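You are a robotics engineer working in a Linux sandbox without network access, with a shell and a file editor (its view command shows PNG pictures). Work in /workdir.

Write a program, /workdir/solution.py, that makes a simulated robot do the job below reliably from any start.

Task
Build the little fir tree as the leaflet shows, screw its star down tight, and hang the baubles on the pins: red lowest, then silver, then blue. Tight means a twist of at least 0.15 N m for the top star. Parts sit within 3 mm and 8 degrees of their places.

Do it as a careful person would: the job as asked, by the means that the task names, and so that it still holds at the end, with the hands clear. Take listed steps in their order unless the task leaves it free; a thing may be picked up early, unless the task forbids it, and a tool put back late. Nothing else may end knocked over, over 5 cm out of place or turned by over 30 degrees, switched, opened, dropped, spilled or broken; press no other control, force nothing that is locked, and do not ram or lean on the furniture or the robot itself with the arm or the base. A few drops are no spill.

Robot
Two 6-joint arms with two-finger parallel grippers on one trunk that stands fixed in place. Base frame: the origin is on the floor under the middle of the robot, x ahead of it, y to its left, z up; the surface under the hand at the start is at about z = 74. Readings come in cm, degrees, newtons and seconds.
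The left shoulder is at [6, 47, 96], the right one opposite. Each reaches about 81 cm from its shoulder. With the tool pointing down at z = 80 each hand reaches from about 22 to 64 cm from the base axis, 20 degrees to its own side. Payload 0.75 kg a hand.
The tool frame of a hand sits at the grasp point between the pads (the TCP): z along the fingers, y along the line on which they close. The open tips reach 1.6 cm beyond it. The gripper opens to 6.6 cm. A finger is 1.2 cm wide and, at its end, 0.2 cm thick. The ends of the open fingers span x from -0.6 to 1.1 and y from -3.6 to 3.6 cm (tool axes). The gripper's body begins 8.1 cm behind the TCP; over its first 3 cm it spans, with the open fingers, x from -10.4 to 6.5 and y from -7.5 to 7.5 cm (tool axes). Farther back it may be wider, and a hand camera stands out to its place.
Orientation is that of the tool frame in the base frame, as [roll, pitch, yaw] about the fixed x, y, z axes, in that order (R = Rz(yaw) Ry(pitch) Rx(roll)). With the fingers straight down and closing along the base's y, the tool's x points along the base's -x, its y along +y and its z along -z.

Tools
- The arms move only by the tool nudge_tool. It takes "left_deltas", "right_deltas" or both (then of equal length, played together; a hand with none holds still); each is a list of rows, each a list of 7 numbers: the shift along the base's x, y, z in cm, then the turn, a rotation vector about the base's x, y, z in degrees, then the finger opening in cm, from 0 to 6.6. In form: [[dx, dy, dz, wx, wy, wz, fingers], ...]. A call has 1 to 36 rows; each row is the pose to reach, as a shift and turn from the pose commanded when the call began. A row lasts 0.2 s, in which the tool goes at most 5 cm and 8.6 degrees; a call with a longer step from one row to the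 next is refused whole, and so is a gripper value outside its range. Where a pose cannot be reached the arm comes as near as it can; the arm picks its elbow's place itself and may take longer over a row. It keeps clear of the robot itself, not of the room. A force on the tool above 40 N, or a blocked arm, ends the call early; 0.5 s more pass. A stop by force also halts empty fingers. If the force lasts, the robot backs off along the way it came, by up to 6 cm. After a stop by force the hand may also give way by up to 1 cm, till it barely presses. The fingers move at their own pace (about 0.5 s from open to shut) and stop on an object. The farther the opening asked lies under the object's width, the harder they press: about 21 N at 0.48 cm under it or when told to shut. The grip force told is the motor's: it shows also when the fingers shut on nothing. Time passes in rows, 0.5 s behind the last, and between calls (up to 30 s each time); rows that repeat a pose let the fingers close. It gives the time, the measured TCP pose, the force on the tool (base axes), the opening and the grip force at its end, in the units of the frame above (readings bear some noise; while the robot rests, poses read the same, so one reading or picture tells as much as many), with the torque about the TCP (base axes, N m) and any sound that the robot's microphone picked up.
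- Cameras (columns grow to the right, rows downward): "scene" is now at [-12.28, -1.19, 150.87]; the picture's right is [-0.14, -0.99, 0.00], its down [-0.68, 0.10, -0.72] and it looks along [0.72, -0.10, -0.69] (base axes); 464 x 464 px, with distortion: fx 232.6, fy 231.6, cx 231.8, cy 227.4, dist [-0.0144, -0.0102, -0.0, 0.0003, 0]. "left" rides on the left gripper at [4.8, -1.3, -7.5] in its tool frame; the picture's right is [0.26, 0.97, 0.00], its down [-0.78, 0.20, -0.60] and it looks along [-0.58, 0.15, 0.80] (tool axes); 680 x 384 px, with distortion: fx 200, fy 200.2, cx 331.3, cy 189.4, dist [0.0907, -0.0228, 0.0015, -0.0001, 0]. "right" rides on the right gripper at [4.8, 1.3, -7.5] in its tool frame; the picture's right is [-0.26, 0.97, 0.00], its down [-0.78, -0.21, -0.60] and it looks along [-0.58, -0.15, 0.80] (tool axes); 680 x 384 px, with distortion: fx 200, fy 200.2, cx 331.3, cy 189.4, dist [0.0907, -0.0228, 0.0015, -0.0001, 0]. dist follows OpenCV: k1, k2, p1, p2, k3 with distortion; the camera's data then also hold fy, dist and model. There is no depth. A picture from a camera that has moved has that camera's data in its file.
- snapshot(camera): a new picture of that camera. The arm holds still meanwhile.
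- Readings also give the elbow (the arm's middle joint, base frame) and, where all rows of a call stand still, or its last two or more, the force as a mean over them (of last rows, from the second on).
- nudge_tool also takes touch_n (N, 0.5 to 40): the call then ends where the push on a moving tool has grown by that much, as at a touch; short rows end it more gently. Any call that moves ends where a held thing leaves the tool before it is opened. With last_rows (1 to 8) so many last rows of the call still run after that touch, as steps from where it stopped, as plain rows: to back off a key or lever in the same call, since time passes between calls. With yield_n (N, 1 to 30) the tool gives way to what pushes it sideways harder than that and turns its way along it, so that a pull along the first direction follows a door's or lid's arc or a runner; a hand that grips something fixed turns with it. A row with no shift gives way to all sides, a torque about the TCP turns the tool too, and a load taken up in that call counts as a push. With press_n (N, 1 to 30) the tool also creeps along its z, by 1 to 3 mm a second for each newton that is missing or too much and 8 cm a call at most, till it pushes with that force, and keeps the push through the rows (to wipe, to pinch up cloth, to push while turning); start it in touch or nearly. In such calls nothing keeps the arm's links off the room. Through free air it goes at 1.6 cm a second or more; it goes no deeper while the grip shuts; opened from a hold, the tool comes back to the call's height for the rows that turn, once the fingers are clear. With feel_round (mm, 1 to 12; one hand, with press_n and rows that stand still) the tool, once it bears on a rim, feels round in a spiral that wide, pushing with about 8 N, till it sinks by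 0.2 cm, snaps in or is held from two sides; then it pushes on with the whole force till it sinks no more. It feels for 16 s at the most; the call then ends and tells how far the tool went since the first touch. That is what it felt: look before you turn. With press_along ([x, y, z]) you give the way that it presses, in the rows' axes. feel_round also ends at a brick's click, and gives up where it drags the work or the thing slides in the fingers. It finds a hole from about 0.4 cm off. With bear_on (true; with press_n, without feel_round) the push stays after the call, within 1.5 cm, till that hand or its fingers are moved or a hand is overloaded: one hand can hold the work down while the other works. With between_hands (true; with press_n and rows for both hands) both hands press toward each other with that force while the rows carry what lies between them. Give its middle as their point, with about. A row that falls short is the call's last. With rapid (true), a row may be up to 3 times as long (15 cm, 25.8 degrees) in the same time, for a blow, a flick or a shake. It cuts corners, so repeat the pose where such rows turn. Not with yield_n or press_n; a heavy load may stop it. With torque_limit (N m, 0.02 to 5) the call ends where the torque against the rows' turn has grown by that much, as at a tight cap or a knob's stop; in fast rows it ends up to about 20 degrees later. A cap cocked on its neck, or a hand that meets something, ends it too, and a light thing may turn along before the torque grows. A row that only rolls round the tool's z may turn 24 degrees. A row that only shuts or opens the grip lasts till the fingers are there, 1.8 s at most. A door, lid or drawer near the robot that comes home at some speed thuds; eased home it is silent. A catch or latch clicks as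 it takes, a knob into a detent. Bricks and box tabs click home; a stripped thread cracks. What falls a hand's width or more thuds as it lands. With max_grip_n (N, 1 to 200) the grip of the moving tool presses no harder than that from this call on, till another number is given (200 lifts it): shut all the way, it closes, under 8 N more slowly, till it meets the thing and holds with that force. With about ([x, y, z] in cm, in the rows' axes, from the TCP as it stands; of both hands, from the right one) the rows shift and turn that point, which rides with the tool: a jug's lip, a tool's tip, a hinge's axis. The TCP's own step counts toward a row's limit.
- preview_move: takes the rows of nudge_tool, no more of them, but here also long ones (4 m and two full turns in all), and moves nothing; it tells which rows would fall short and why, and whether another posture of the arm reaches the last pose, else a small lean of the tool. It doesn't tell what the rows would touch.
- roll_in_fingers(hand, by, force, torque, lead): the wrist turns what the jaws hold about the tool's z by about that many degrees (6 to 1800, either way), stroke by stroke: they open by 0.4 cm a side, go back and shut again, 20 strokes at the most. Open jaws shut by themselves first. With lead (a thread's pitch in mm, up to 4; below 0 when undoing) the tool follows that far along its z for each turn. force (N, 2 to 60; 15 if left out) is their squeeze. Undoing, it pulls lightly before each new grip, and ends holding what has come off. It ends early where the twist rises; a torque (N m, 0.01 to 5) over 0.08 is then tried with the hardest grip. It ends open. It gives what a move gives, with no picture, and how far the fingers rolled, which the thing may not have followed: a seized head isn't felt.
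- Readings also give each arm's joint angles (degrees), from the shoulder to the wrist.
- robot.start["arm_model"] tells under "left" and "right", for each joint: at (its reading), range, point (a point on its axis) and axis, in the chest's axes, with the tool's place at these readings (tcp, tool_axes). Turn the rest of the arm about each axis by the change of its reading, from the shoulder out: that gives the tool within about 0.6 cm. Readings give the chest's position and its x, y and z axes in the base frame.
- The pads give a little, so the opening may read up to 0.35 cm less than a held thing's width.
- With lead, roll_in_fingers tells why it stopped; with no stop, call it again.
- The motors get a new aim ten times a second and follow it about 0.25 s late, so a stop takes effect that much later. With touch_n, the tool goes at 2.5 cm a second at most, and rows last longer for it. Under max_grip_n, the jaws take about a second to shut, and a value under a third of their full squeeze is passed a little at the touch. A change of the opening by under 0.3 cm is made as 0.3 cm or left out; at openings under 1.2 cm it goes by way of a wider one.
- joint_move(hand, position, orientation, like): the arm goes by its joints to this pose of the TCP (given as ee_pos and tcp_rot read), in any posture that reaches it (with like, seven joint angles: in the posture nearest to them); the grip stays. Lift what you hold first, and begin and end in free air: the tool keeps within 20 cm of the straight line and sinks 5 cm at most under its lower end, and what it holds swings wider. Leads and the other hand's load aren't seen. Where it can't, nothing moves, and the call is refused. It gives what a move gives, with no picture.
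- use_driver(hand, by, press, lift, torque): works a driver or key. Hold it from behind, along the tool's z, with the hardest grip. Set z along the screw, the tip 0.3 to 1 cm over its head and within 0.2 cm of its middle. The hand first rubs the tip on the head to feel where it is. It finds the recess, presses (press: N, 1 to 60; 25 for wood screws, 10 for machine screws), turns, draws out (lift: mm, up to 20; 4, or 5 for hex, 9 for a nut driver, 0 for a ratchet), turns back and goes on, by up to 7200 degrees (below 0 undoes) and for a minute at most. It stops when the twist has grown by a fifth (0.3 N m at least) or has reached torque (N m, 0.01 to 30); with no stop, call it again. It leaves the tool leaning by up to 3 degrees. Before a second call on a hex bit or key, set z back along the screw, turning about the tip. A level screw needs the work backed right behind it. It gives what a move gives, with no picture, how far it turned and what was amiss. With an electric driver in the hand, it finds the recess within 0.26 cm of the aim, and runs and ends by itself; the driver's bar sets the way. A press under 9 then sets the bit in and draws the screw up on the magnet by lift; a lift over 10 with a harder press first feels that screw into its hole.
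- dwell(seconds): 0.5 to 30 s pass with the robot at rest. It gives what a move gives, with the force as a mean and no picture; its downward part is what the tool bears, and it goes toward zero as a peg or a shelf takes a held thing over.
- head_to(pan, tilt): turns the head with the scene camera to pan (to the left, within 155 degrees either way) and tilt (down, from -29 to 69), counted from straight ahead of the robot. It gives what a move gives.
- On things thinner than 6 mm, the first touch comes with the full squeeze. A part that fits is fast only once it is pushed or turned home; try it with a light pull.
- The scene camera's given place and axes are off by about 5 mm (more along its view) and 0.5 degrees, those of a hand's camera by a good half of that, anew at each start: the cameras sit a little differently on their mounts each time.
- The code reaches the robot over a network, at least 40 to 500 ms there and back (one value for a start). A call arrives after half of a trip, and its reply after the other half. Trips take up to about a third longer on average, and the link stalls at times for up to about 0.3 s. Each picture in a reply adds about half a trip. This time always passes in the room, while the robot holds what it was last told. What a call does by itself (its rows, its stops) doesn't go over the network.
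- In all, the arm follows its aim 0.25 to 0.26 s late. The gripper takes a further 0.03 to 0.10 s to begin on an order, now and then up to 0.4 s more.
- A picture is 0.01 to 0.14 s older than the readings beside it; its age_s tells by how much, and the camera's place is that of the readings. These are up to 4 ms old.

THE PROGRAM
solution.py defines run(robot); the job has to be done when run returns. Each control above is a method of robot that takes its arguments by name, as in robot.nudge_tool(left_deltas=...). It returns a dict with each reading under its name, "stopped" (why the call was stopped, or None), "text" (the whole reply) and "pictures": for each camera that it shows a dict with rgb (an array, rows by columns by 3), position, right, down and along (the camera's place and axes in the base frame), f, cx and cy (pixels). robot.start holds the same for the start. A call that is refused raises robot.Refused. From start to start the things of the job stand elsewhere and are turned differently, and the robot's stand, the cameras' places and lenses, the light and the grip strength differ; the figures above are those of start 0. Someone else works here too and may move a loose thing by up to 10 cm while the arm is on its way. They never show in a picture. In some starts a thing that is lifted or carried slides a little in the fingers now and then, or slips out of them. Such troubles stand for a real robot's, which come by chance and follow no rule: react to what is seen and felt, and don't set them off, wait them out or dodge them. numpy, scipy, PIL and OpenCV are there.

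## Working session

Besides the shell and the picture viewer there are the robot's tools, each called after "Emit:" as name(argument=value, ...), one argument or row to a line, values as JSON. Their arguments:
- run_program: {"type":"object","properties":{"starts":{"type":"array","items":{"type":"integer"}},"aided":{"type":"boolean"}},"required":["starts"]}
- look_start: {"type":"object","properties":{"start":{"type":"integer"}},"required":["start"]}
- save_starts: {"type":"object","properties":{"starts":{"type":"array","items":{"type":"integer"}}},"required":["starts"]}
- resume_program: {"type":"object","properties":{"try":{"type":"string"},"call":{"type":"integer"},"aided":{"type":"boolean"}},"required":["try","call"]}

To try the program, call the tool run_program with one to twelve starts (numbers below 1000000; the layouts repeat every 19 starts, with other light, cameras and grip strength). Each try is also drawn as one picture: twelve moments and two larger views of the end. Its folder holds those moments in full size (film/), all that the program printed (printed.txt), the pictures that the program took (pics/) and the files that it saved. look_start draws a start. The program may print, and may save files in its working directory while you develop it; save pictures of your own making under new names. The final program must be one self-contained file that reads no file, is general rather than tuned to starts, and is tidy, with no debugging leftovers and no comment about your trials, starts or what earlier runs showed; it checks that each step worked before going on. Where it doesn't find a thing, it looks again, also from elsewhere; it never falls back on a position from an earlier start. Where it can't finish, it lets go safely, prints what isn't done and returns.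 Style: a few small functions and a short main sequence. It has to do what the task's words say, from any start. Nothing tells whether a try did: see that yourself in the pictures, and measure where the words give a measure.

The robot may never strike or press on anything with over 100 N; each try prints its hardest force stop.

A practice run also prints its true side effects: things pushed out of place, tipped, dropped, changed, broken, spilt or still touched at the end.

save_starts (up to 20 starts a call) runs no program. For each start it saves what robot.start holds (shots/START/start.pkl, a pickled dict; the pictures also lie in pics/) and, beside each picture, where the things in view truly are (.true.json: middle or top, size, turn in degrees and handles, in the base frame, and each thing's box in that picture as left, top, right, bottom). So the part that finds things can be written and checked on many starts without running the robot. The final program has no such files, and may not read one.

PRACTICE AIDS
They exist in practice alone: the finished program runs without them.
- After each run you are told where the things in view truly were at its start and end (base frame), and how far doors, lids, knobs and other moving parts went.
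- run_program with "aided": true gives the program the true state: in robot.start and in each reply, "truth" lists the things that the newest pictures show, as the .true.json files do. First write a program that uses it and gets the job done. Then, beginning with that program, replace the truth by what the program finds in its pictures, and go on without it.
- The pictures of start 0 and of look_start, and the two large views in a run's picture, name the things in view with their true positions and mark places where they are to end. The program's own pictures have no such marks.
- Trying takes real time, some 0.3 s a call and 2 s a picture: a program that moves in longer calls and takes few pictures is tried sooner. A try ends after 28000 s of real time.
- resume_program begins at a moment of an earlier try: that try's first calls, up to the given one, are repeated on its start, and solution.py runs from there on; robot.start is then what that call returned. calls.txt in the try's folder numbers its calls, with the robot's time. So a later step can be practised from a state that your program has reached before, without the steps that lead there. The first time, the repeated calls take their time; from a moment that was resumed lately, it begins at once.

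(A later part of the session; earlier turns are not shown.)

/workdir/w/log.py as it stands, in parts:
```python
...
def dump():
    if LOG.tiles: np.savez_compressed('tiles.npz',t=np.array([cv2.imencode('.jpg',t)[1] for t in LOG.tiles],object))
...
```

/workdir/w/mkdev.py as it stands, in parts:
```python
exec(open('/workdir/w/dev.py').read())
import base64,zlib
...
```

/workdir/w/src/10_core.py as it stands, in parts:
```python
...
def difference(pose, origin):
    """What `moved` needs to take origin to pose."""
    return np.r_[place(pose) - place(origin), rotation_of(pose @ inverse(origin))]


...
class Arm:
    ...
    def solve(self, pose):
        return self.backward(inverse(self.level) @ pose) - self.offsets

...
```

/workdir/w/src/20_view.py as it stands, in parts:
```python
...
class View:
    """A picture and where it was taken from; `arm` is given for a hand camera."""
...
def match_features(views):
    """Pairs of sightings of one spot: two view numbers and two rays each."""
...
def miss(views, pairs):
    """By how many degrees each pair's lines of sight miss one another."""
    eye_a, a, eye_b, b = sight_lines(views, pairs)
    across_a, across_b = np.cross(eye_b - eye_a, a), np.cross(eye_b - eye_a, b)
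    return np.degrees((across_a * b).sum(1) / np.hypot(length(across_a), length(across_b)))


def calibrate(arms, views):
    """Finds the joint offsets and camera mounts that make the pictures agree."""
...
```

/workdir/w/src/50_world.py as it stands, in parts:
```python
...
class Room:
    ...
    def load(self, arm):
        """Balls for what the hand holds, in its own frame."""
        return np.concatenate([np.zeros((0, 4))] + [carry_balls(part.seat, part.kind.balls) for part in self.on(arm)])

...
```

Emit:
run_program(
  starts=[1,0,6,12],
)

```text
start 1: the program ran to its end; ended at 32 s after 18 calls; force stops 0; side effects: none; picture: runs/016_start1/film.png
truly, at the start (base frame, cm): tree stand middle [43.0, 5.2, 83.9], turned -147.0 degrees; trunk sleeve middle [60.7, -26.6, 75.7], turned -78.0 degrees; longest bough middle [43.1, 34.6, 76.2], turned -92.0 degrees; spacer bead middle [52.1, -30.5, 75.7], turned -116.0 degrees; long bough middle [54.1, 34.2, 76.2], turned -92.0 degrees; spacer bead middle [31.4, -22.2, 75.7], turned -89.0 degrees; medium bough middle [37.6, 34.8, 76.2], turned -92.0 degrees; spacer bead middle [50.1, -38.6, 75.7], turned -147.0 degrees; short bough middle [48.6, 34.4, 76.1], turned -92.0 degrees; spacer bead middle [43.2, -39.3, 75.7], turned 41.0 degrees; shortest bough middle [32.1, 35.0, 76.1], turned -92.0 degrees; red ring bauble middle [52.5, -12.9, 75.0], turned 136.0 degrees; red ring bauble middle [30.1, -31.1, 77.1], turned -16.0 degrees; silver ring bauble middle [36.7, -18.1, 77.1], turned 93.0 degrees; silver ring bauble middle [36.0, -42.7, 77.1], turned 73.0 degrees; blue ring bauble middle [36.3, -36.9, 76.5], turned 152.0 degrees
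truly, at the end (base frame, cm): tree stand middle [36.3, 7.8, 83.9], turned -128.0 degrees; trunk sleeve middle [60.7, -26.6, 75.7], turned -78.0 degrees; longest bough middle [43.1, 34.6, 76.2], turned -92.0 degrees; spacer bead middle [52.1, -30.5, 75.7], turned -116.0 degrees; long bough middle [54.1, 34.2, 76.2], turned -92.0 degrees; spacer bead middle [31.4, -22.2, 75.7], turned -89.0 degrees; medium bough middle [37.6, 34.8, 76.2], turned -92.0 degrees; spacer bead middle [50.1, -38.6, 75.7], turned -147.0 degrees; short bough middle [48.6, 34.4, 76.1], turned -92.0 degrees; spacer bead middle [43.2, -39.3, 75.7], turned 41.0 degrees; shortest bough middle [32.1, 35.0, 76.1], turned -92.0 degrees; red ring bauble middle [52.5, -12.9, 75.0], turned 136.0 degrees; red ring bauble middle [30.1, -31.1, 77.1], turned -16.0 degrees; silver ring bauble middle [36.7, -18.1, 77.1], turned 93.0 degrees; silver ring bauble middle [36.0, -42.7, 77.1], turned 73.0 degrees; blue ring bauble middle [36.3, -36.9, 76.5], turned 152.0 degrees
run
    try: f(Spy(robot))
         ~^^^^^^^^^^^^
  File "solution.py", line 1554, in run
    move_stand(room); mark('stand')
    ~~~~~~~~~~^^^^^^
  File "solution.py", line 1394, in move_stand
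    look_at_tree(room, arm)
    ~~~~~~~~~~~~^^^^^^^^^^^
  File "solution.py", line 1380, in look_at_tree
    raise Trouble('the stand is not where it was')
<run_path>.Trouble: the stand is not where it was

start 0: the program ran to its end; ended at 43 s after 18 calls; force stops 0; side effects: none; picture: runs/016_start0/film.png
truly, at the start (base frame, cm): tree stand middle [47.2, -7.3, 83.9], turned 31.0 degrees; trunk sleeve middle [62.6, -40.8, 75.5], turned 83.0 degrees; longest bough middle [44.3, 21.5, 76.2], turned -83.0 degrees; spacer bead middle [49.8, -23.8, 75.7], turned 79.0 degrees; long bough middle [57.0, 25.8, 76.0], turned 99.0 degrees; spacer bead middle [58.4, -28.5, 75.7], turned 58.0 degrees; medium bough middle [38.8, 20.9, 76.2], turned -83.0 degrees; spacer bead middle [47.6, -34.5, 75.7], turned -121.0 degrees; short bough middle [49.7, 22.2, 76.1], turned -83.0 degrees; spacer bead middle [53.0, -30.8, 75.7], turned -49.0 degrees; shortest bough middle [33.3, 20.3, 76.1], turned -83.0 degrees; red ring bauble middle [58.2, -48.4, 77.1], turned 153.0 degrees; red ring bauble middle [47.5, -29.3, 75.7], turned -11.0 degrees; silver ring bauble middle [29.8, -40.2, 77.1], turned -146.0 degrees; silver ring bauble middle [38.2, -23.4, 77.1], turned 7.0 degrees; blue ring bauble middle [36.5, -38.3, 76.3], turned 104.0 degrees
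truly, at the end (base frame, cm): tree stand middle [30.8, 0.2, 83.9], turned 50.0 degrees; trunk sleeve middle [62.6, -40.8, 75.5], turned 83.0 degrees; longest bough middle [44.3, 21.5, 76.2], turned -83.0 degrees; spacer bead middle [49.8, -23.8, 75.7], turned 79.0 degrees; long bough middle [57.0, 25.8, 76.0], turned 99.0 degrees; spacer bead middle [58.4, -28.5, 75.7], turned 58.0 degrees; medium bough middle [38.8, 20.9, 76.2], turned -83.0 degrees; spacer bead middle [47.6, -34.5, 75.7], turned -121.0 degrees; short bough middle [49.7, 22.2, 76.1], turned -83.0 degrees; spacer bead middle [53.0, -30.8, 75.7], turned -49.0 degrees; shortest bough middle [33.3, 20.3, 76.1], turned -83.0 degrees; red ring bauble middle [58.2, -48.4, 77.1], turned 153.0 degrees; red ring bauble middle [47.5, -29.3, 75.7], turned -11.0 degrees; silver ring bauble middle [29.8, -40.2, 77.1], turned -146.0 degrees; silver ring bauble middle [38.2, -23.4, 77.1], turned 7.0 degrees; blue ring bauble middle [36.5, -38.3, 76.3], turned 104.0 degrees
run
    try: f(Spy(robot))
         ~^^^^^^^^^^^^
  File "solution.py", line 1554, in run
    move_stand(room); mark('stand')
    ~~~~~~~~~~^^^^^^
  File "solution.py", line 1394, in move_stand
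    look_at_tree(room, arm)
    ~~~~~~~~~~~~^^^^^^^^^^^
  File "solution.py", line 1380, in look_at_tree
    raise Trouble('the stand is not where it was')
<run_path>.Trouble: the stand is not where it was

start 6: the program ran to its end; ended at 143 s after 70 calls; force stops 0; side effects: ft bough0 is still touched; picture: runs/016_start6/film.png
truly, at the start (base frame, cm): tree stand middle [49.3, 3.6, 83.9], turned 36.0 degrees; trunk sleeve middle [48.5, -42.4, 76.1], turned -132.0 degrees; longest bough middle [44.0, 34.3, 76.2], turned -89.0 degrees; spacer bead middle [39.6, -48.2, 74.9], turned 121.0 degrees; long bough middle [59.8, 39.7, 75.1], turned -88.0 degrees; spacer bead middle [37.1, -19.1, 75.7], turned -26.0 degrees; medium bough middle [38.5, 34.2, 76.2], turned -89.0 degrees; spacer bead middle [27.5, -15.3, 74.9], turned -130.0 degrees; short bough middle [49.5, 34.3, 76.1], turned -89.0 degrees; spacer bead middle [58.7, -24.9, 75.7], turned 162.0 degrees; shortest bough middle [33.0, 34.1, 76.1], turned -89.0 degrees; red ring bauble middle [36.2, -30.2, 76.1], turned -95.0 degrees; red ring bauble middle [44.2, -29.5, 77.1], turned -90.0 degrees; silver ring bauble middle [26.3, -23.6, 74.9], turned 6.0 degrees; silver ring bauble middle [48.9, -35.6, 77.1], turned -47.0 degrees; blue ring bauble middle [30.4, -30.6, 77.1], turned -135.0 degrees
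truly, at the end (base frame, cm): tree stand middle [32.5, 2.6, 83.9], turned 51.0 degrees; trunk sleeve middle [32.5, 2.6, 79.3], turned -79.0 degrees; longest bough middle [35.2, 8.0, 91.3], turned -44.0 degrees; spacer bead middle [39.6, -48.2, 74.9], turned 121.0 degrees; long bough middle [59.8, 39.7, 75.1], turned -88.0 degrees; spacer bead middle [37.1, -19.1, 75.7], turned -26.0 degrees; medium bough middle [38.5, 34.2, 76.2], turned -89.0 degrees; spacer bead middle [27.5, -15.3, 74.9], turned -130.0 degrees; short bough middle [49.5, 34.3, 76.1], turned -89.0 degrees; spacer bead middle [58.7, -24.9, 75.7], turned 162.0 degrees; shortest bough middle [33.0, 34.1, 76.1], turned -89.0 degrees; red ring bauble middle [36.2, -30.2, 76.1], turned -95.0 degrees; red ring bauble middle [44.2, -29.5, 77.1], turned -90.0 degrees; silver ring bauble middle [26.3, -23.6, 74.9], turned 6.0 degrees; silver ring bauble middle [48.9, -35.6, 77.1], turned -47.0 degrees; blue ring bauble middle [30.4, -30.6, 77.1], turned -135.0 degrees
room,tg); mark(f'held{lv}'); thread(room,part.base,part,tg); mark(f'done{lv}')
                                                                ~~~~~~^^^^^^^^^^^^^^^^^^^^^^^^
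  File "solution.py", line 1523, in thread
    views=look_at_tree(room,arm)
  File "solution.py", line 1380, in look_at_tree
    raise Trouble('the stand is not where it was')
<run_path>.Trouble: the stand is not where it was

start 12: the program ran to its end; ended at 178 s after 95 calls; force stops 0; side effects: ft bough0 is still touched; picture: runs/016_start12/film.png
truly, at the start (base frame, cm): tree stand middle [45.4, 10.0, 83.9], turned 163.0 degrees; trunk sleeve middle [43.9, -32.6, 76.1], turned -97.0 degrees; longest bough middle [43.2, 34.2, 76.2], turned -83.0 degrees; spacer bead middle [41.9, -38.6, 75.7], turned 82.0 degrees; long bough middle [54.2, 35.5, 76.2], turned -83.0 degrees; spacer bead middle [57.6, -36.6, 75.7], turned -159.0 degrees; medium bough middle [37.8, 33.6, 76.2], turned -83.0 degrees; spacer bead middle [45.9, -20.8, 75.7], turned 115.0 degrees; short bough middle [48.7, 34.9, 76.1], turned -83.0 degrees; spacer bead middle [54.2, -19.4, 75.7], turned -27.0 degrees; shortest bough middle [32.3, 33.0, 76.1], turned -83.0 degrees; red ring bauble middle [26.5, -25.6, 75.0], turned 51.0 degrees; red ring bauble middle [30.0, -15.5, 77.1], turned -45.0 degrees; silver ring bauble middle [51.6, -36.0, 77.1], turned -44.0 degrees; silver ring bauble middle [58.9, -17.9, 77.1], turned 129.0 degrees; blue ring bauble middle [58.6, -28.5, 77.1], turned 102.0 degrees
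truly, at the end (base frame, cm): tree stand middle [35.5, 4.4, 84.1], turned 139.0 degrees; trunk sleeve middle [35.4, 4.2, 79.5], turned 46.0 degrees; longest bough middle [35.5, 4.5, 85.3], turned -40.0 degrees; spacer bead middle [41.9, -38.6, 75.7], turned 82.0 degrees; long bough middle [54.2, 35.5, 76.2], turned -83.0 degrees; spacer bead middle [57.6, -36.6, 75.7], turned -159.0 degrees; medium bough middle [37.8, 33.6, 76.2], turned -83.0 degrees; spacer bead middle [45.9, -20.8, 75.7], turned 115.0 degrees; short bough middle [48.7, 34.9, 76.1], turned -83.0 degrees; spacer bead middle [54.2, -19.4, 75.7], turned -27.0 degrees; shortest bough middle [32.3, 33.0, 76.1], turned -83.0 degrees; red ring bauble middle [26.5, -25.6, 75.0], turned 51.0 degrees; red ring bauble middle [30.0, -15.5, 77.1], turned -45.0 degrees; silver ring bauble middle [51.6, -36.0, 77.1], turned -44.0 degrees; silver ring bauble middle [58.9, -17.9, 77.1], turned 129.0 degrees; blue ring bauble middle [58.6, -28.5, 77.1], turned 102.0 degrees
  ~^^^^^^^^^^^^
  File "solution.py", line 1556, in run
    tg=OnPost(room,lv); part=fetch(room,tg); mark(f'held{lv}'); thread(room,part.base,part,tg); mark(f'done{lv}')
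                                                                ~~~~~~^^^^^^^^^^^^^^^^^^^^^^^^
  File "solution.py", line 1545, in thread
    else: raise Trouble('stuck')
          ^^^^^^^^^^^^^^^^^^^^^^
<run_path>.Trouble: stuck
```

```bash
cd /workdir; cat > w/tiles.py <<'E'
"tiles.py rundir [first [last]] -> w/a.png"
import sys,numpy as np,cv2,glob
T=[]
for a in sys.argv[1:]:
    d,*r=a.split(':'); t=list(np.load(glob.glob(f'/workdir/runs/{d}*/tiles.npz')[0] if '_' not in d else f'/workdir/runs/{d}/tiles.npz',allow_pickle=True)['t'])
    T+=t[int(r[0]) if r and r[0] else 0:int(r[1]) if len(r)>1 and r[1] else None]
T=[cv2.imdecode(np.asarray(t,np.uint8),1) for t in T]; c=min(7,len(T)); W=np.zeros((200*((len(T)+c-1)//c),200*c,3),np.uint8)
for k,t in enumerate(T): W[200*(k//c):200*(k//c)+200,200*(k%c):200*(k%c)+200]=t
cv2.imwrite('/workdir/w/a.png',W[...,::-1]); print(len(T))
E
grep -v "^ \|^Trace" runs/016_start12/log.txt; grep tree runs/016_start{0,1,6}/log.txt | grep -v File; python w/tiles.py 016_start12 016_start0 016_start1
```

```text
6 11s tree True [45.81  9.84 74.03] -12.3 [ 0.06 -0.09 -0.06 -0.1 ]
6 11s plan stand left cost 5.11 pitch 37
8 15s tree True [45.82  9.84 74.01] -12.4 [ 0.    0.   -0.02 -0.1 ]
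10 19s closed stand 0.86 [-0.01  0.04 -0.1 ]
18 33s tree True [35.87  4.72 74.01] -40.2 [-0.16  0.07  0.01 -0.01]
18 33s MARK stand
23 45s refit sleeve True 0.70 [ 44.36 -32.55  76.21] [ 0.04  0.04  0.07  1.46 -0.11 -0.01]
23 45s plan sleeve right cost 0.61 pitch 43
25 49s refit sleeve True 0.72 [ 44.34 -32.58  76.19] [-0.02 -0.03 -0.02 -0.75  0.53  0.01]
27 53s closed sleeve 2.83 [ 0.16  0.19 -0.04]
29 55s held sleeve 1 0.57 [-0.15 -0.01 -0.04  0.   -1.3  -0.  ]
29 55s MARK held0
33 63s held sleeve 2 0.57 [ 0.09  0.    0.14  0.67 -0.34  0.3 ]
33 63s tree True [35.82  4.98 74.01] -40.2 [-0.05  0.26  0.   -0.06]
36 70s held sleeve 1 0.56 [-0.19  0.01  0.04 -0.04  0.08  0.05]
38 74s held sleeve 2 0.55 [-0.05  0.    0.17 -0.09  2.27  0.1 ]
38 74s tree True [35.84  4.99 74.01] -40.3 [ 0.02  0.01 -0.   -0.07]
38 74s pitch 44 lag [ 0.03  0.02 -0.09]
39 76s    h20.1 lag [ 0.05 -0.03 -0.27] rot [-0.35 -0.17 -0.01] f [1.  1.6 0.6]
41 77s    h19.0 lag [-0.03 -0.11 -0.04] rot [-0.19 -0.22  0.  ] f [0.2 0.7 1. ]
43 79s    h17.3 lag [-0.06  0.12  0.14] rot [ 0.04 -0.12  0.17] f [1.  1.4 1. ]
45 81s    h14.7 lag [-0.06  0.18  0.2 ] rot [-0.07 -0.08 -0.07] f [-0.3  1.2  2.2]
46 83s    h12.1 lag [-0.07  0.16  0.27] rot [ 0.04 -0.26 -0.  ] f [0.8 2.2 2.6]
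47 85s    h9.5 lag [-0.06  0.19  0.25] rot [-0.17 -0.22 -0.03] f [0.5 0.4 1.5]
48 87s    h6.9 lag [-0.07  0.16  0.2 ] rot [-0.27 -0.42 -0.14] f [-0.2  1.1  1.2]
49 89s    h4.4 lag [-0.05  0.15  0.14] rot [-0.15  0.09 -0.  ] f [ 0.2 -0.8  1.7]
54 95s tree True [35.85  4.95 74.05] -40.3 [ 0.01 -0.04  0.04 -0.03]
54 95s refit sleeve True 0.55 [35.86  4.88 79.39] [ 0.01 -0.07  0.04 -0.22 -0.07 -0.  ]
54 95s seat [ 0.06 -0.05  0.04 -0.13 -0.2  -0.  ]
54 95s MARK done0
59 108s refit longest bough True 0.59 [43.47 34.19 76.13] [ 0.04  0.01  0.1   0.01 -1.18 -0.13]
59 108s refit medium bough True 0.62 [38.03 33.49 76.07] [ 0.06 -0.02  0.06  0.13 -0.88 -0.  ]
59 108s refit short bough True 0.68 [48.88 34.84 76.11] [-0.   -0.02  0.12  0.96 -2.35 -0.47]
59 108s plan longest bough left cost 0.51 pitch 59
61 112s refit longest bough True 0.63 [43.46 34.18 76.12] [-0.01 -0.   -0.02  0.27  0.22 -0.06]
63 116s closed longest bough 2.88 [ 0.05 -0.01  0.01]
65 117s held longest bough 1 0.42 [-0.08  0.02  0.11  0.36 -0.47  0.18]
65 117s MARK held1
69 124s held longest bough 2 0.50 [-0.03  0.    0.03 -0.04 -0.15 -0.23]
69 124s tree True [35.85  4.71 74.06] -40.4 [-0.01 -0.24  0.01 -0.03]
72 132s held longest bough 1 0.42 [ 0.01 -0.01  0.02 -0.05  0.17 -0.02]
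74 139s held longest bough 2 0.51 [-0.02  0.    0.06 -0.23 -0.36  0.35]
74 139s tree True [35.84  4.7  74.06] -40.4 [-0.01 -0.01  0.01 -0.02]
74 139s pitch 59 lag [ 0.02 -0.08  0.09]
75 141s    h20.1 lag [-0.06 -0.12  0.01] rot [-0.02 -0.04 -0.01] f [ 0.2 -0.3  0.8]
77 142s    h19.0 lag [ 0.03 -0.06  0.1 ] rot [-0.05 -0.02  0.18] f [ 0.6 -0.1  1.3]
79 144s    h17.3 lag [ 0.13 -0.07  0.19] rot [-0.09 -0.19  0.02] f [ 0.  -0.2  1.9]
81 146s    h14.7 lag [ 0.14 -0.06  0.15] rot [-0.26 -0.1   0.08] f [ 0.2 -1.6  1.2]
82 148s    h12.1 lag [ 0.15 -0.07  0.39] rot [-0.4  -0.25  0.49] f [0.2 0.  2.2]
83 152s    wig0 lag [ 0.14 -0.03  0.08] rot [-0.16 -0.01 -0.11] f [ 1.8 -2.6 -1.3]
85 155s    h9.4 lag [ 0.34 -0.33  1.2 ] rot [-1.58 -0.1   1.29] f [-2.4  6.1 13.7]
86 159s    wig0 lag [ 0.22 -0.37  1.08] rot [-1.76 -0.2   1.17] f [-0.8  1.2  6.3]
88 163s    wig1 lag [ 0.27 -0.33  1.07] rot [-1.61 -0.39  0.73] f [1.3 0.2 6.1]
90 168s    wig2 lag [ 0.28 -0.34  1.12] rot [-1.68 -0.46  0.73] f [ 3.2 -2.5  5.4]
92 172s    wig3 lag [ 0.31 -0.47  1.11] rot [-1.65 -0.54  0.19] f [ 1.4 -0.6  4.7]
94 178s    wig4 lag [ 0.25 -0.45  1.09] rot [-1.94 -0.51  0.55] f [ 1.4 -1.8  4.4]
95 178s Traceback (most recent call last):
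<run_path>.Trouble: stuck

runs/016_start0/log.txt:6 15s tree True [47.03 -7.62 74.08] -59.6 [ 0.09 -0.04 -0.04  0.  ]
runs/016_start0/log.txt:8 22s tree True [47.03 -7.61 74.01] -59.6 [-0.    0.01 -0.08  0.07]
runs/016_start0/log.txt:18 43s tree False [30.36  0.27 74.  ] -39.9 [0. 0. 0. 0.]
runs/016_start0/log.txt:    look_at_tree(room, arm)
runs/016_start1/log.txt:6 12s tree True [43.1   5.29 74.01] -57.6 [ 0.03 -0.02 -0.03 -0.01]
runs/016_start1/log.txt:8 15s tree True [43.1   5.29 73.99] -57.5 [ 0.   -0.   -0.02  0.08]
runs/016_start1/log.txt:18 31s tree False [36.05  7.31 74.  ] -39.9 [0. 0. 0. 0.]
runs/016_start1/log.txt:    look_at_tree(room, arm)
runs/016_start6/log.txt:6 15s tree True [49.73  2.75 74.06] -55.6 [0.06 0.02 0.   0.07]
runs/016_start6/log.txt:9 24s tree True [49.72  2.74 74.06] -55.5 [-0.01 -0.01 -0.01  0.08]
runs/016_start6/log.txt:19 45s tree True [32.87  2.14 73.99] -40.0 [ 0.08  0.18 -0.01  0.04]
runs/016_start6/log.txt:34 78s tree True [32.95  2.09 74.02] -40.1 [ 0.08 -0.05  0.03 -0.04]
runs/016_start6/log.txt:39 89s tree True [32.94  2.07 74.06] -40.0 [-0.01 -0.02  0.04  0.05]
runs/016_start6/log.txt:55 111s tree True [32.92  2.09 73.99] -40.0 [-0.02  0.02 -0.07  0.03]
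runs/016_start6/log.txt:70 143s tree False [32.92  2.09 73.99] -40.0 [0. 0. 0. 0.]
runs/016_start6/log.txt:    views=look_at_tree(room,arm)
41
```

View /workdir/w/a.png

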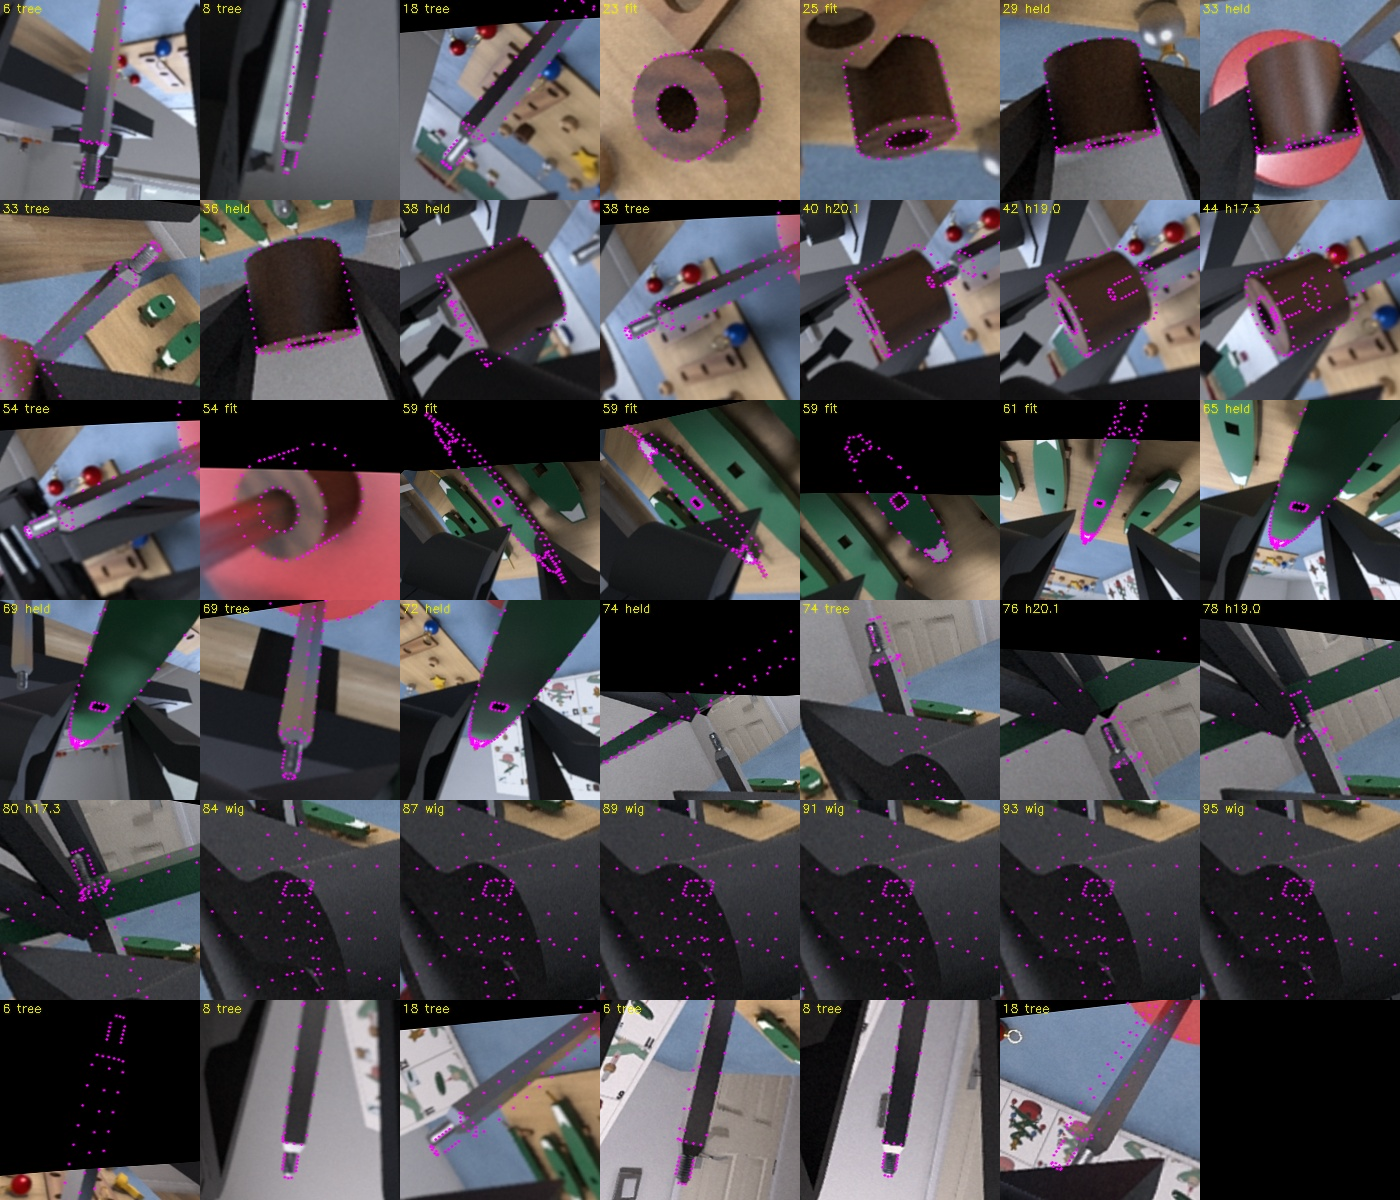

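```bash
cd /workdir; ls runs/016_start12/film runs/016_start12/pics | head -60 | tr '\n' ' '; python - <<'E'
import cv2,glob,numpy as np
f=sorted(glob.glob('/workdir/runs/016_start12/film/*'))
for x in f[-3:]: print(x,cv2.imread(x).shape)
a=cv2.imread('/workdir/runs/016_start12/film.png'); print(a.shape)
p=sorted(glob.glob('/workdir/runs/016_start12/pics/*.png'))[-1]
b=cv2.imread(p); cv2.imwrite('/workdir/w/a.png',cv2.resize(np.uint8(255*(b/255.)**.6),None,fx=1.6,fy=1.6))
E
```

```text
runs/016_start12/film: 00_0s.png 01_15s.png 02_37s.png 03_52s.png 04_69s.png 05_79s.png 06_95s.png 07_108s.png 08_121s.png 09_139s.png 10_168s.png 11_178s.png  runs/016_start12/pics: 000_left.json 000_left.png 000_right.json 000_right.png 000_scene.json 000_scene.png 005_left.json 005_left.png 007_left.json 007_left.png 010_left.json 010_left.png 020_left.json 020_left.png 022_left.json 022_left.png 026_right.json 026_right.png 029_right.json 029_right.png 031_right.json 031_right.png 036_right.json 036_right.png 039_right.json 039_right.png 041_right.json 041_right.png 045_right.json 045_right.png 047_left.json 047_left.png 050_left.json 050_left.png 052_left.json 052_left.png 054_left.json 054_left.png 066_right.json 066_right.png 067_left.json 067_left.png 072_left.json 072_left.png 075_left.json /workdir/runs/016_start12/film/09_139s.png (400, 640, 3)
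/workdir/runs/016_start12/film/10_168s.png (400, 640, 3)
/workdir/runs/016_start12/film/11_178s.png (400, 640, 3)
(1000, 1280, 3)
```

View /workdir/runs/016_start12/film.png

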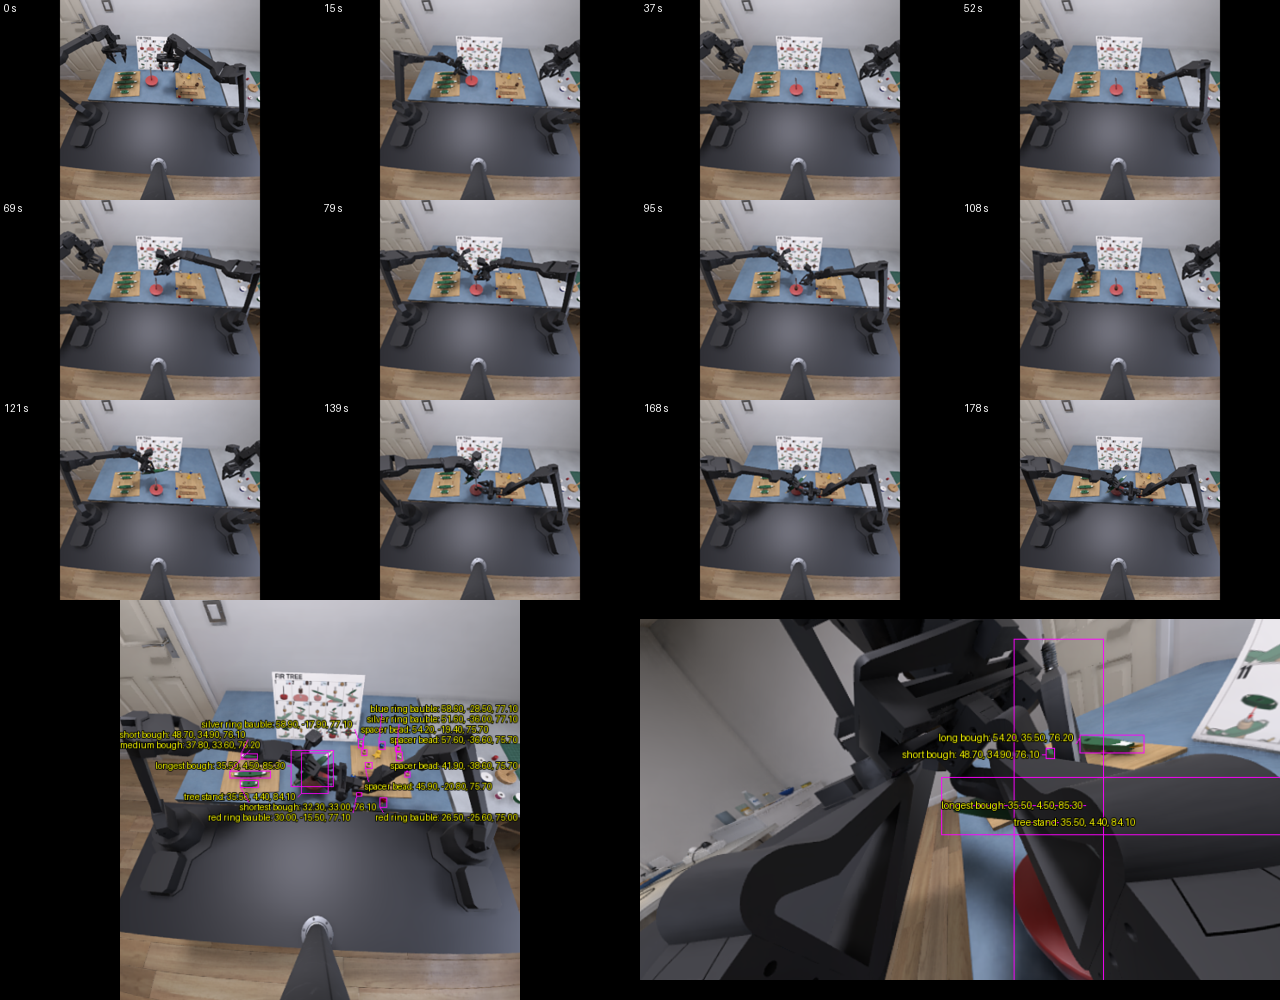

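View /workdir/w/a.png

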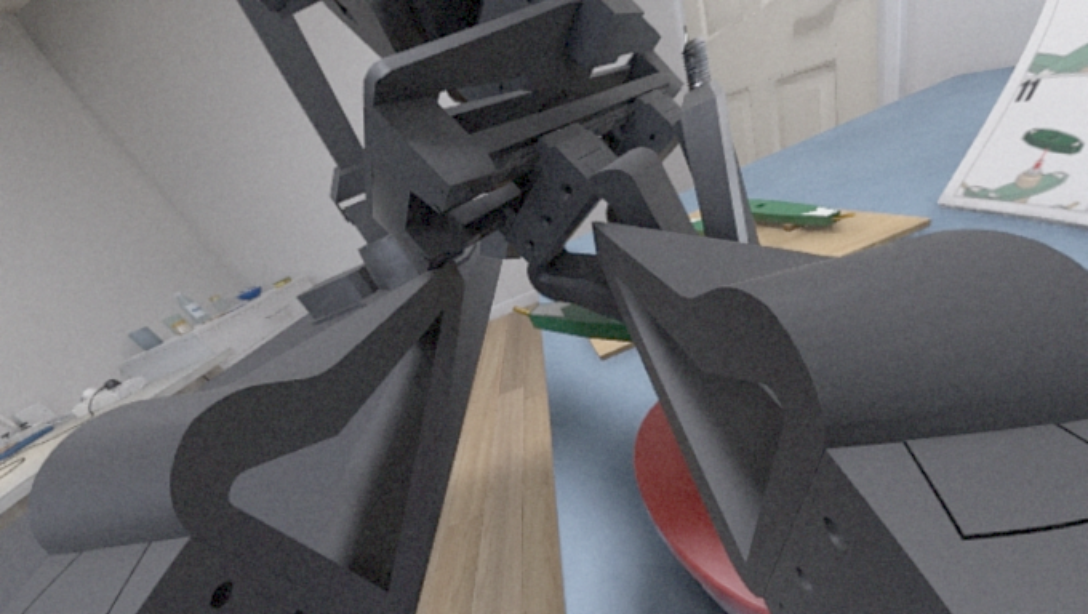

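```bash
cd /workdir; grep -v "^ \|^Trace" runs/016_start6/log.txt | sed -n '8,40p' | cut -c1-130; python w/tiles.py 016_start6:-7; python - <<'E'
import cv2,glob,numpy as np
p=sorted(glob.glob('/workdir/runs/016_start6/pics/*left.png'))[-2:]
a=cv2.imread('/workdir/w/a.png'); b=np.hstack([cv2.imread(x) for x in p]); b=np.pad(b,((0,0),(0,40),(0,0)))
cv2.imwrite('/workdir/w/a.png',np.vstack([a,b]))
E
```

```text
24 58s plan sleeve right cost 0.55 pitch 31
26 62s refit sleeve True 0.75 [ 48.14 -43.14  76.02] [ 0.    0.01 -0.03  0.23  0.01 -0.  ]
28 66s closed sleeve 2.88 [ 0.1   0.01 -0.05]
30 68s held sleeve 1 0.37 [-0.03  0.   -0.01  0.01  2.27 -0.01]
30 68s MARK held0
34 78s held sleeve 2 0.45 [ 0.01 -0.    0.   -0.07 -2.58  0.12]
34 78s tree True [32.95  2.09 74.02] -40.1 [ 0.08 -0.05  0.03 -0.04]
37 86s held sleeve 1 0.33 [ 0.02  0.    0.02  0.02  0.3  -0.04]
39 89s held sleeve 2 0.45 [-0.01  0.   -0.01  0.08 -0.75 -0.13]
39 89s tree True [32.94  2.07 74.06] -40.0 [-0.01 -0.02  0.04  0.05]
39 89s pitch 32 lag [ 0.01 -0.08 -0.14]
40 91s    h20.1 lag [ 0.03 -0.11 -0.05] rot [-0.   -0.46 -0.1 ] f [0.5 0.6 0.8]
42 93s    h19.0 lag [ 0.08 -0.04 -0.01] rot [-0.05 -0.51 -0.09] f [1.  0.5 0.4]
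44 94s    h17.3 lag [ 0.05 -0.04  0.08] rot [-0.07 -0.39  0.09] f [0.1 2.3 1.6]
46 97s    h14.7 lag [ 0.05 -0.03  0.08] rot [-0.03 -0.31  0.18] f [2.4 0.7 1.4]
47 99s    h12.1 lag [0.12 0.03 0.06] rot [-0.03 -0.33  0.19] f [ 0.1 -0.2  0.7]
48 101s    h9.6 lag [ 0.09  0.01 -0.02] rot [-0.33 -0.32 -0.07] f [ 0.  -0.3  0.3]
49 103s    h7.0 lag [ 0.04 -0.02 -0.  ] rot [ 0.02  0.01 -0.08] f [-2.1 -1.2  2.7]
50 105s    h4.4 lag [ 0.03  0.01 -0.05] rot [-0.03  0.02 -0.  ] f [-2.  -2.1  1.7]
55 111s tree True [32.92  2.09 73.99] -40.0 [-0.02  0.02 -0.07  0.03]
55 111s refit sleeve True 0.37 [32.91  2.11 79.28] [-0.01  0.02 -0.01  0.16  0.34  0.  ]
55 111s seat [-0.02  0.01 -0.01 -0.1   0.36  0.  ]
55 111s MARK done0
60 125s refit longest bough True 0.68 [44.93 33.57 76.16] [-0.01  0.02  0.11 -0.19  0.25  0.11]
60 125s refit short bough True 0.61 [50.4  33.52 76.15] [-0.03  0.    0.11  0.16  0.89  0.12]
60 125s refit medium bough True 0.59 [39.46 33.57 76.15] [ 0.03 -0.04  0.06 -0.39 -0.45 -0.3 ]
60 125s plan longest bough left cost 0.44 pitch 47
62 129s refit longest bough True 0.69 [44.94 33.57 76.15] [ 0.01  0.   -0.01 -0.06  0.1  -0.04]
64 133s closed longest bough 2.88 [0.24 0.03 0.01]
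66 134s held longest bough 1 0.32 [ 0.03  0.02 -0.01  0.09 -0.29 -0.04]
66 134s MARK held1
70 143s held longest bough 2 0.21 [ 0.01 -0.    0.02 -0.24 -0.12 -0.08]
70 143s tree False [32.92  2.09 73.99] -40.0 [0. 0. 0. 0.]
7
```

View /workdir/w/a.png

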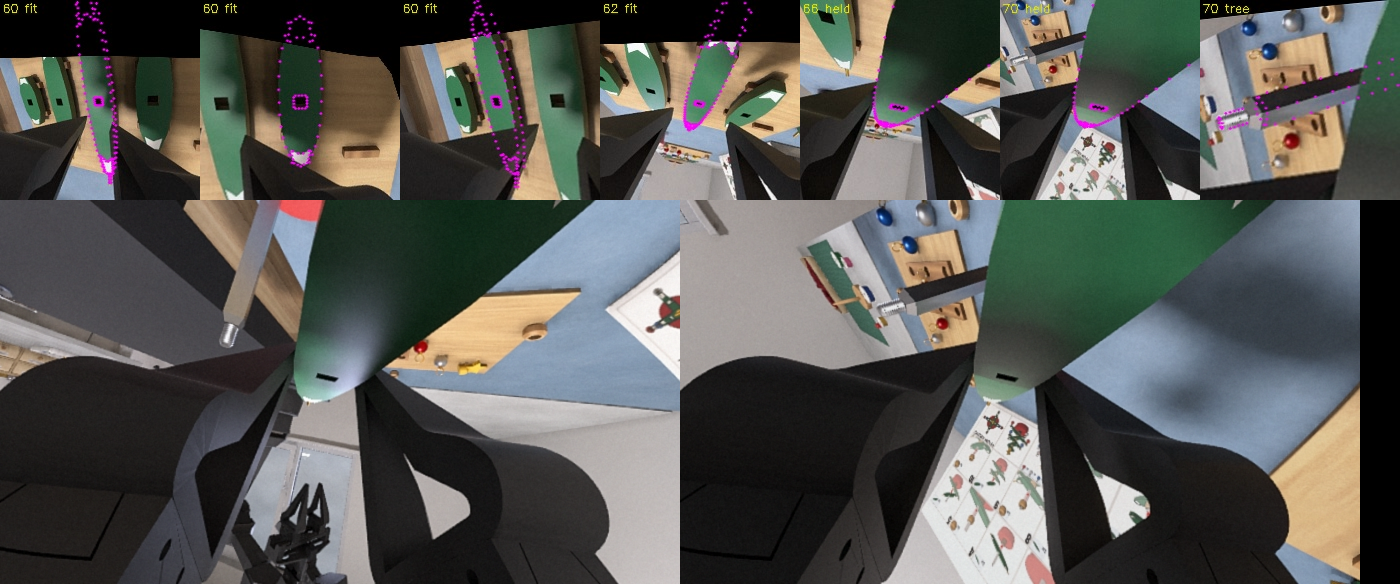

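```bash
cd /workdir; cat runs/016_start12/pics/026_right.json; echo; cat > w/c1.py <<'E'
exec(open('/workdir/w/dev.py').read())
import json
def extra(run,arms):
    V=[]
    for f in sorted(glob.glob(f'runs/{run}/pics/*_[lr]*.json'))[2:]:
        p=json.load(open(f)); p['rgb']=cv2.imread(f[:-4]+'png')[...,::-1]; a=arms['right' in f]; a.width=6.6
        a.partner.joints=a.partner.solve(a.partner.rest); v=View(p,a); v.tag='new'
        v.maps['clear']=v.clear*np.uint8(cv2.erode(cv2.cvtColor(v.rgb,cv2.COLOR_RGB2GRAY),np.ones((5,5)))>35); V.append(v)
    return V
for s in (12,6):
    D,arms,views=load(s); new=extra(f'016_start{s}',arms); V=views+new; n=len(views)
    pairs=match_features(V); m=miss(V,pairs); isnew=pairs[:,1]>=n; side=np.array([v.arm.sign for v in V]); cross=side[pairs[:,0].astype(int)]!=side[pairs[:,1].astype(int)]
    def rep():
        m=miss(V,pairs); ok=abs(m)<1.5
        print([f'{k}{(sel&ok).sum()} {np.median(abs(m[sel&ok])):.3f}' for k,sel in (('old',~isnew&~cross),('oldx',~isnew&cross),('new',isnew&~cross),('newx',isnew&cross))])
        for a in arms: print(a.offsets,difference(a.mount,a.given_mount))
    rep(); calibrate(arms,V); rep()
    pickle.dump(pairs,open(f'/tmp/pairs{s}.pkl','wb'))
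E
export OMP_NUM_THREADS=2; python w/c1.py
```

```text
{"position": [37.03, -31.5, 87.13], "right": [-0.563, 0.7206, -0.4047], "down": [0.3987, 0.6657, 0.6308], "along": [0.7239, 0.1939, -0.662], "f": 200.0, "cx": 331.3, "cy": 189.4, "fy": 200.2, "dist": [0.0907, -0.0228, 0.0015, -0.0001, 0], "model": "radial", "age_s": 0.041}
['old10475 0.050', 'oldx3462 0.053', 'new11743 0.052', 'newx4563 0.073']
[-2.12 -0.25  0.19  5.26 -0.51  0.87] [ 0.32 -0.26 -0.25  0.01 -0.3   0.01]
[-0.03  0.17 -0.15  0.04 -1.3   2.68] [-0.    0.09  0.09 -0.13  0.22  0.02]
['old10482 0.048', 'oldx3460 0.052', 'new11746 0.050', 'newx4562 0.054']
[-2.11 -0.23  0.18  5.26 -0.46  0.85] [ 0.34 -0.25 -0.28  0.01 -0.37  0.  ]
[-0.01  0.18 -0.16  0.02 -1.33  2.77] [-0.01  0.16  0.12 -0.01  0.23  0.02]
['old10931 0.053', 'oldx4850 0.043', 'new8911 0.050', 'newx4404 0.054']
[ 1.77  0.13 -0.   -2.24 -3.45 -4.52] [ 0.06  0.25  0.32  0.14 -0.19  0.02]
[-0.76  0.11 -0.25 -0.59  1.41  0.81] [-0.61  0.21  0.32  0.18 -0.18 -0.02]
['old10926 0.052', 'oldx4858 0.045', 'new8908 0.047', 'newx4398 0.047']
[ 1.73  0.23 -0.03 -2.27 -3.45 -4.55] [ 0.05  0.27  0.26  0.25 -0.17  0.02]
[-0.73  0.11 -0.21 -0.58  1.38  0.82] [-0.64  0.2   0.32  0.16 -0.13 -0.02]
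```

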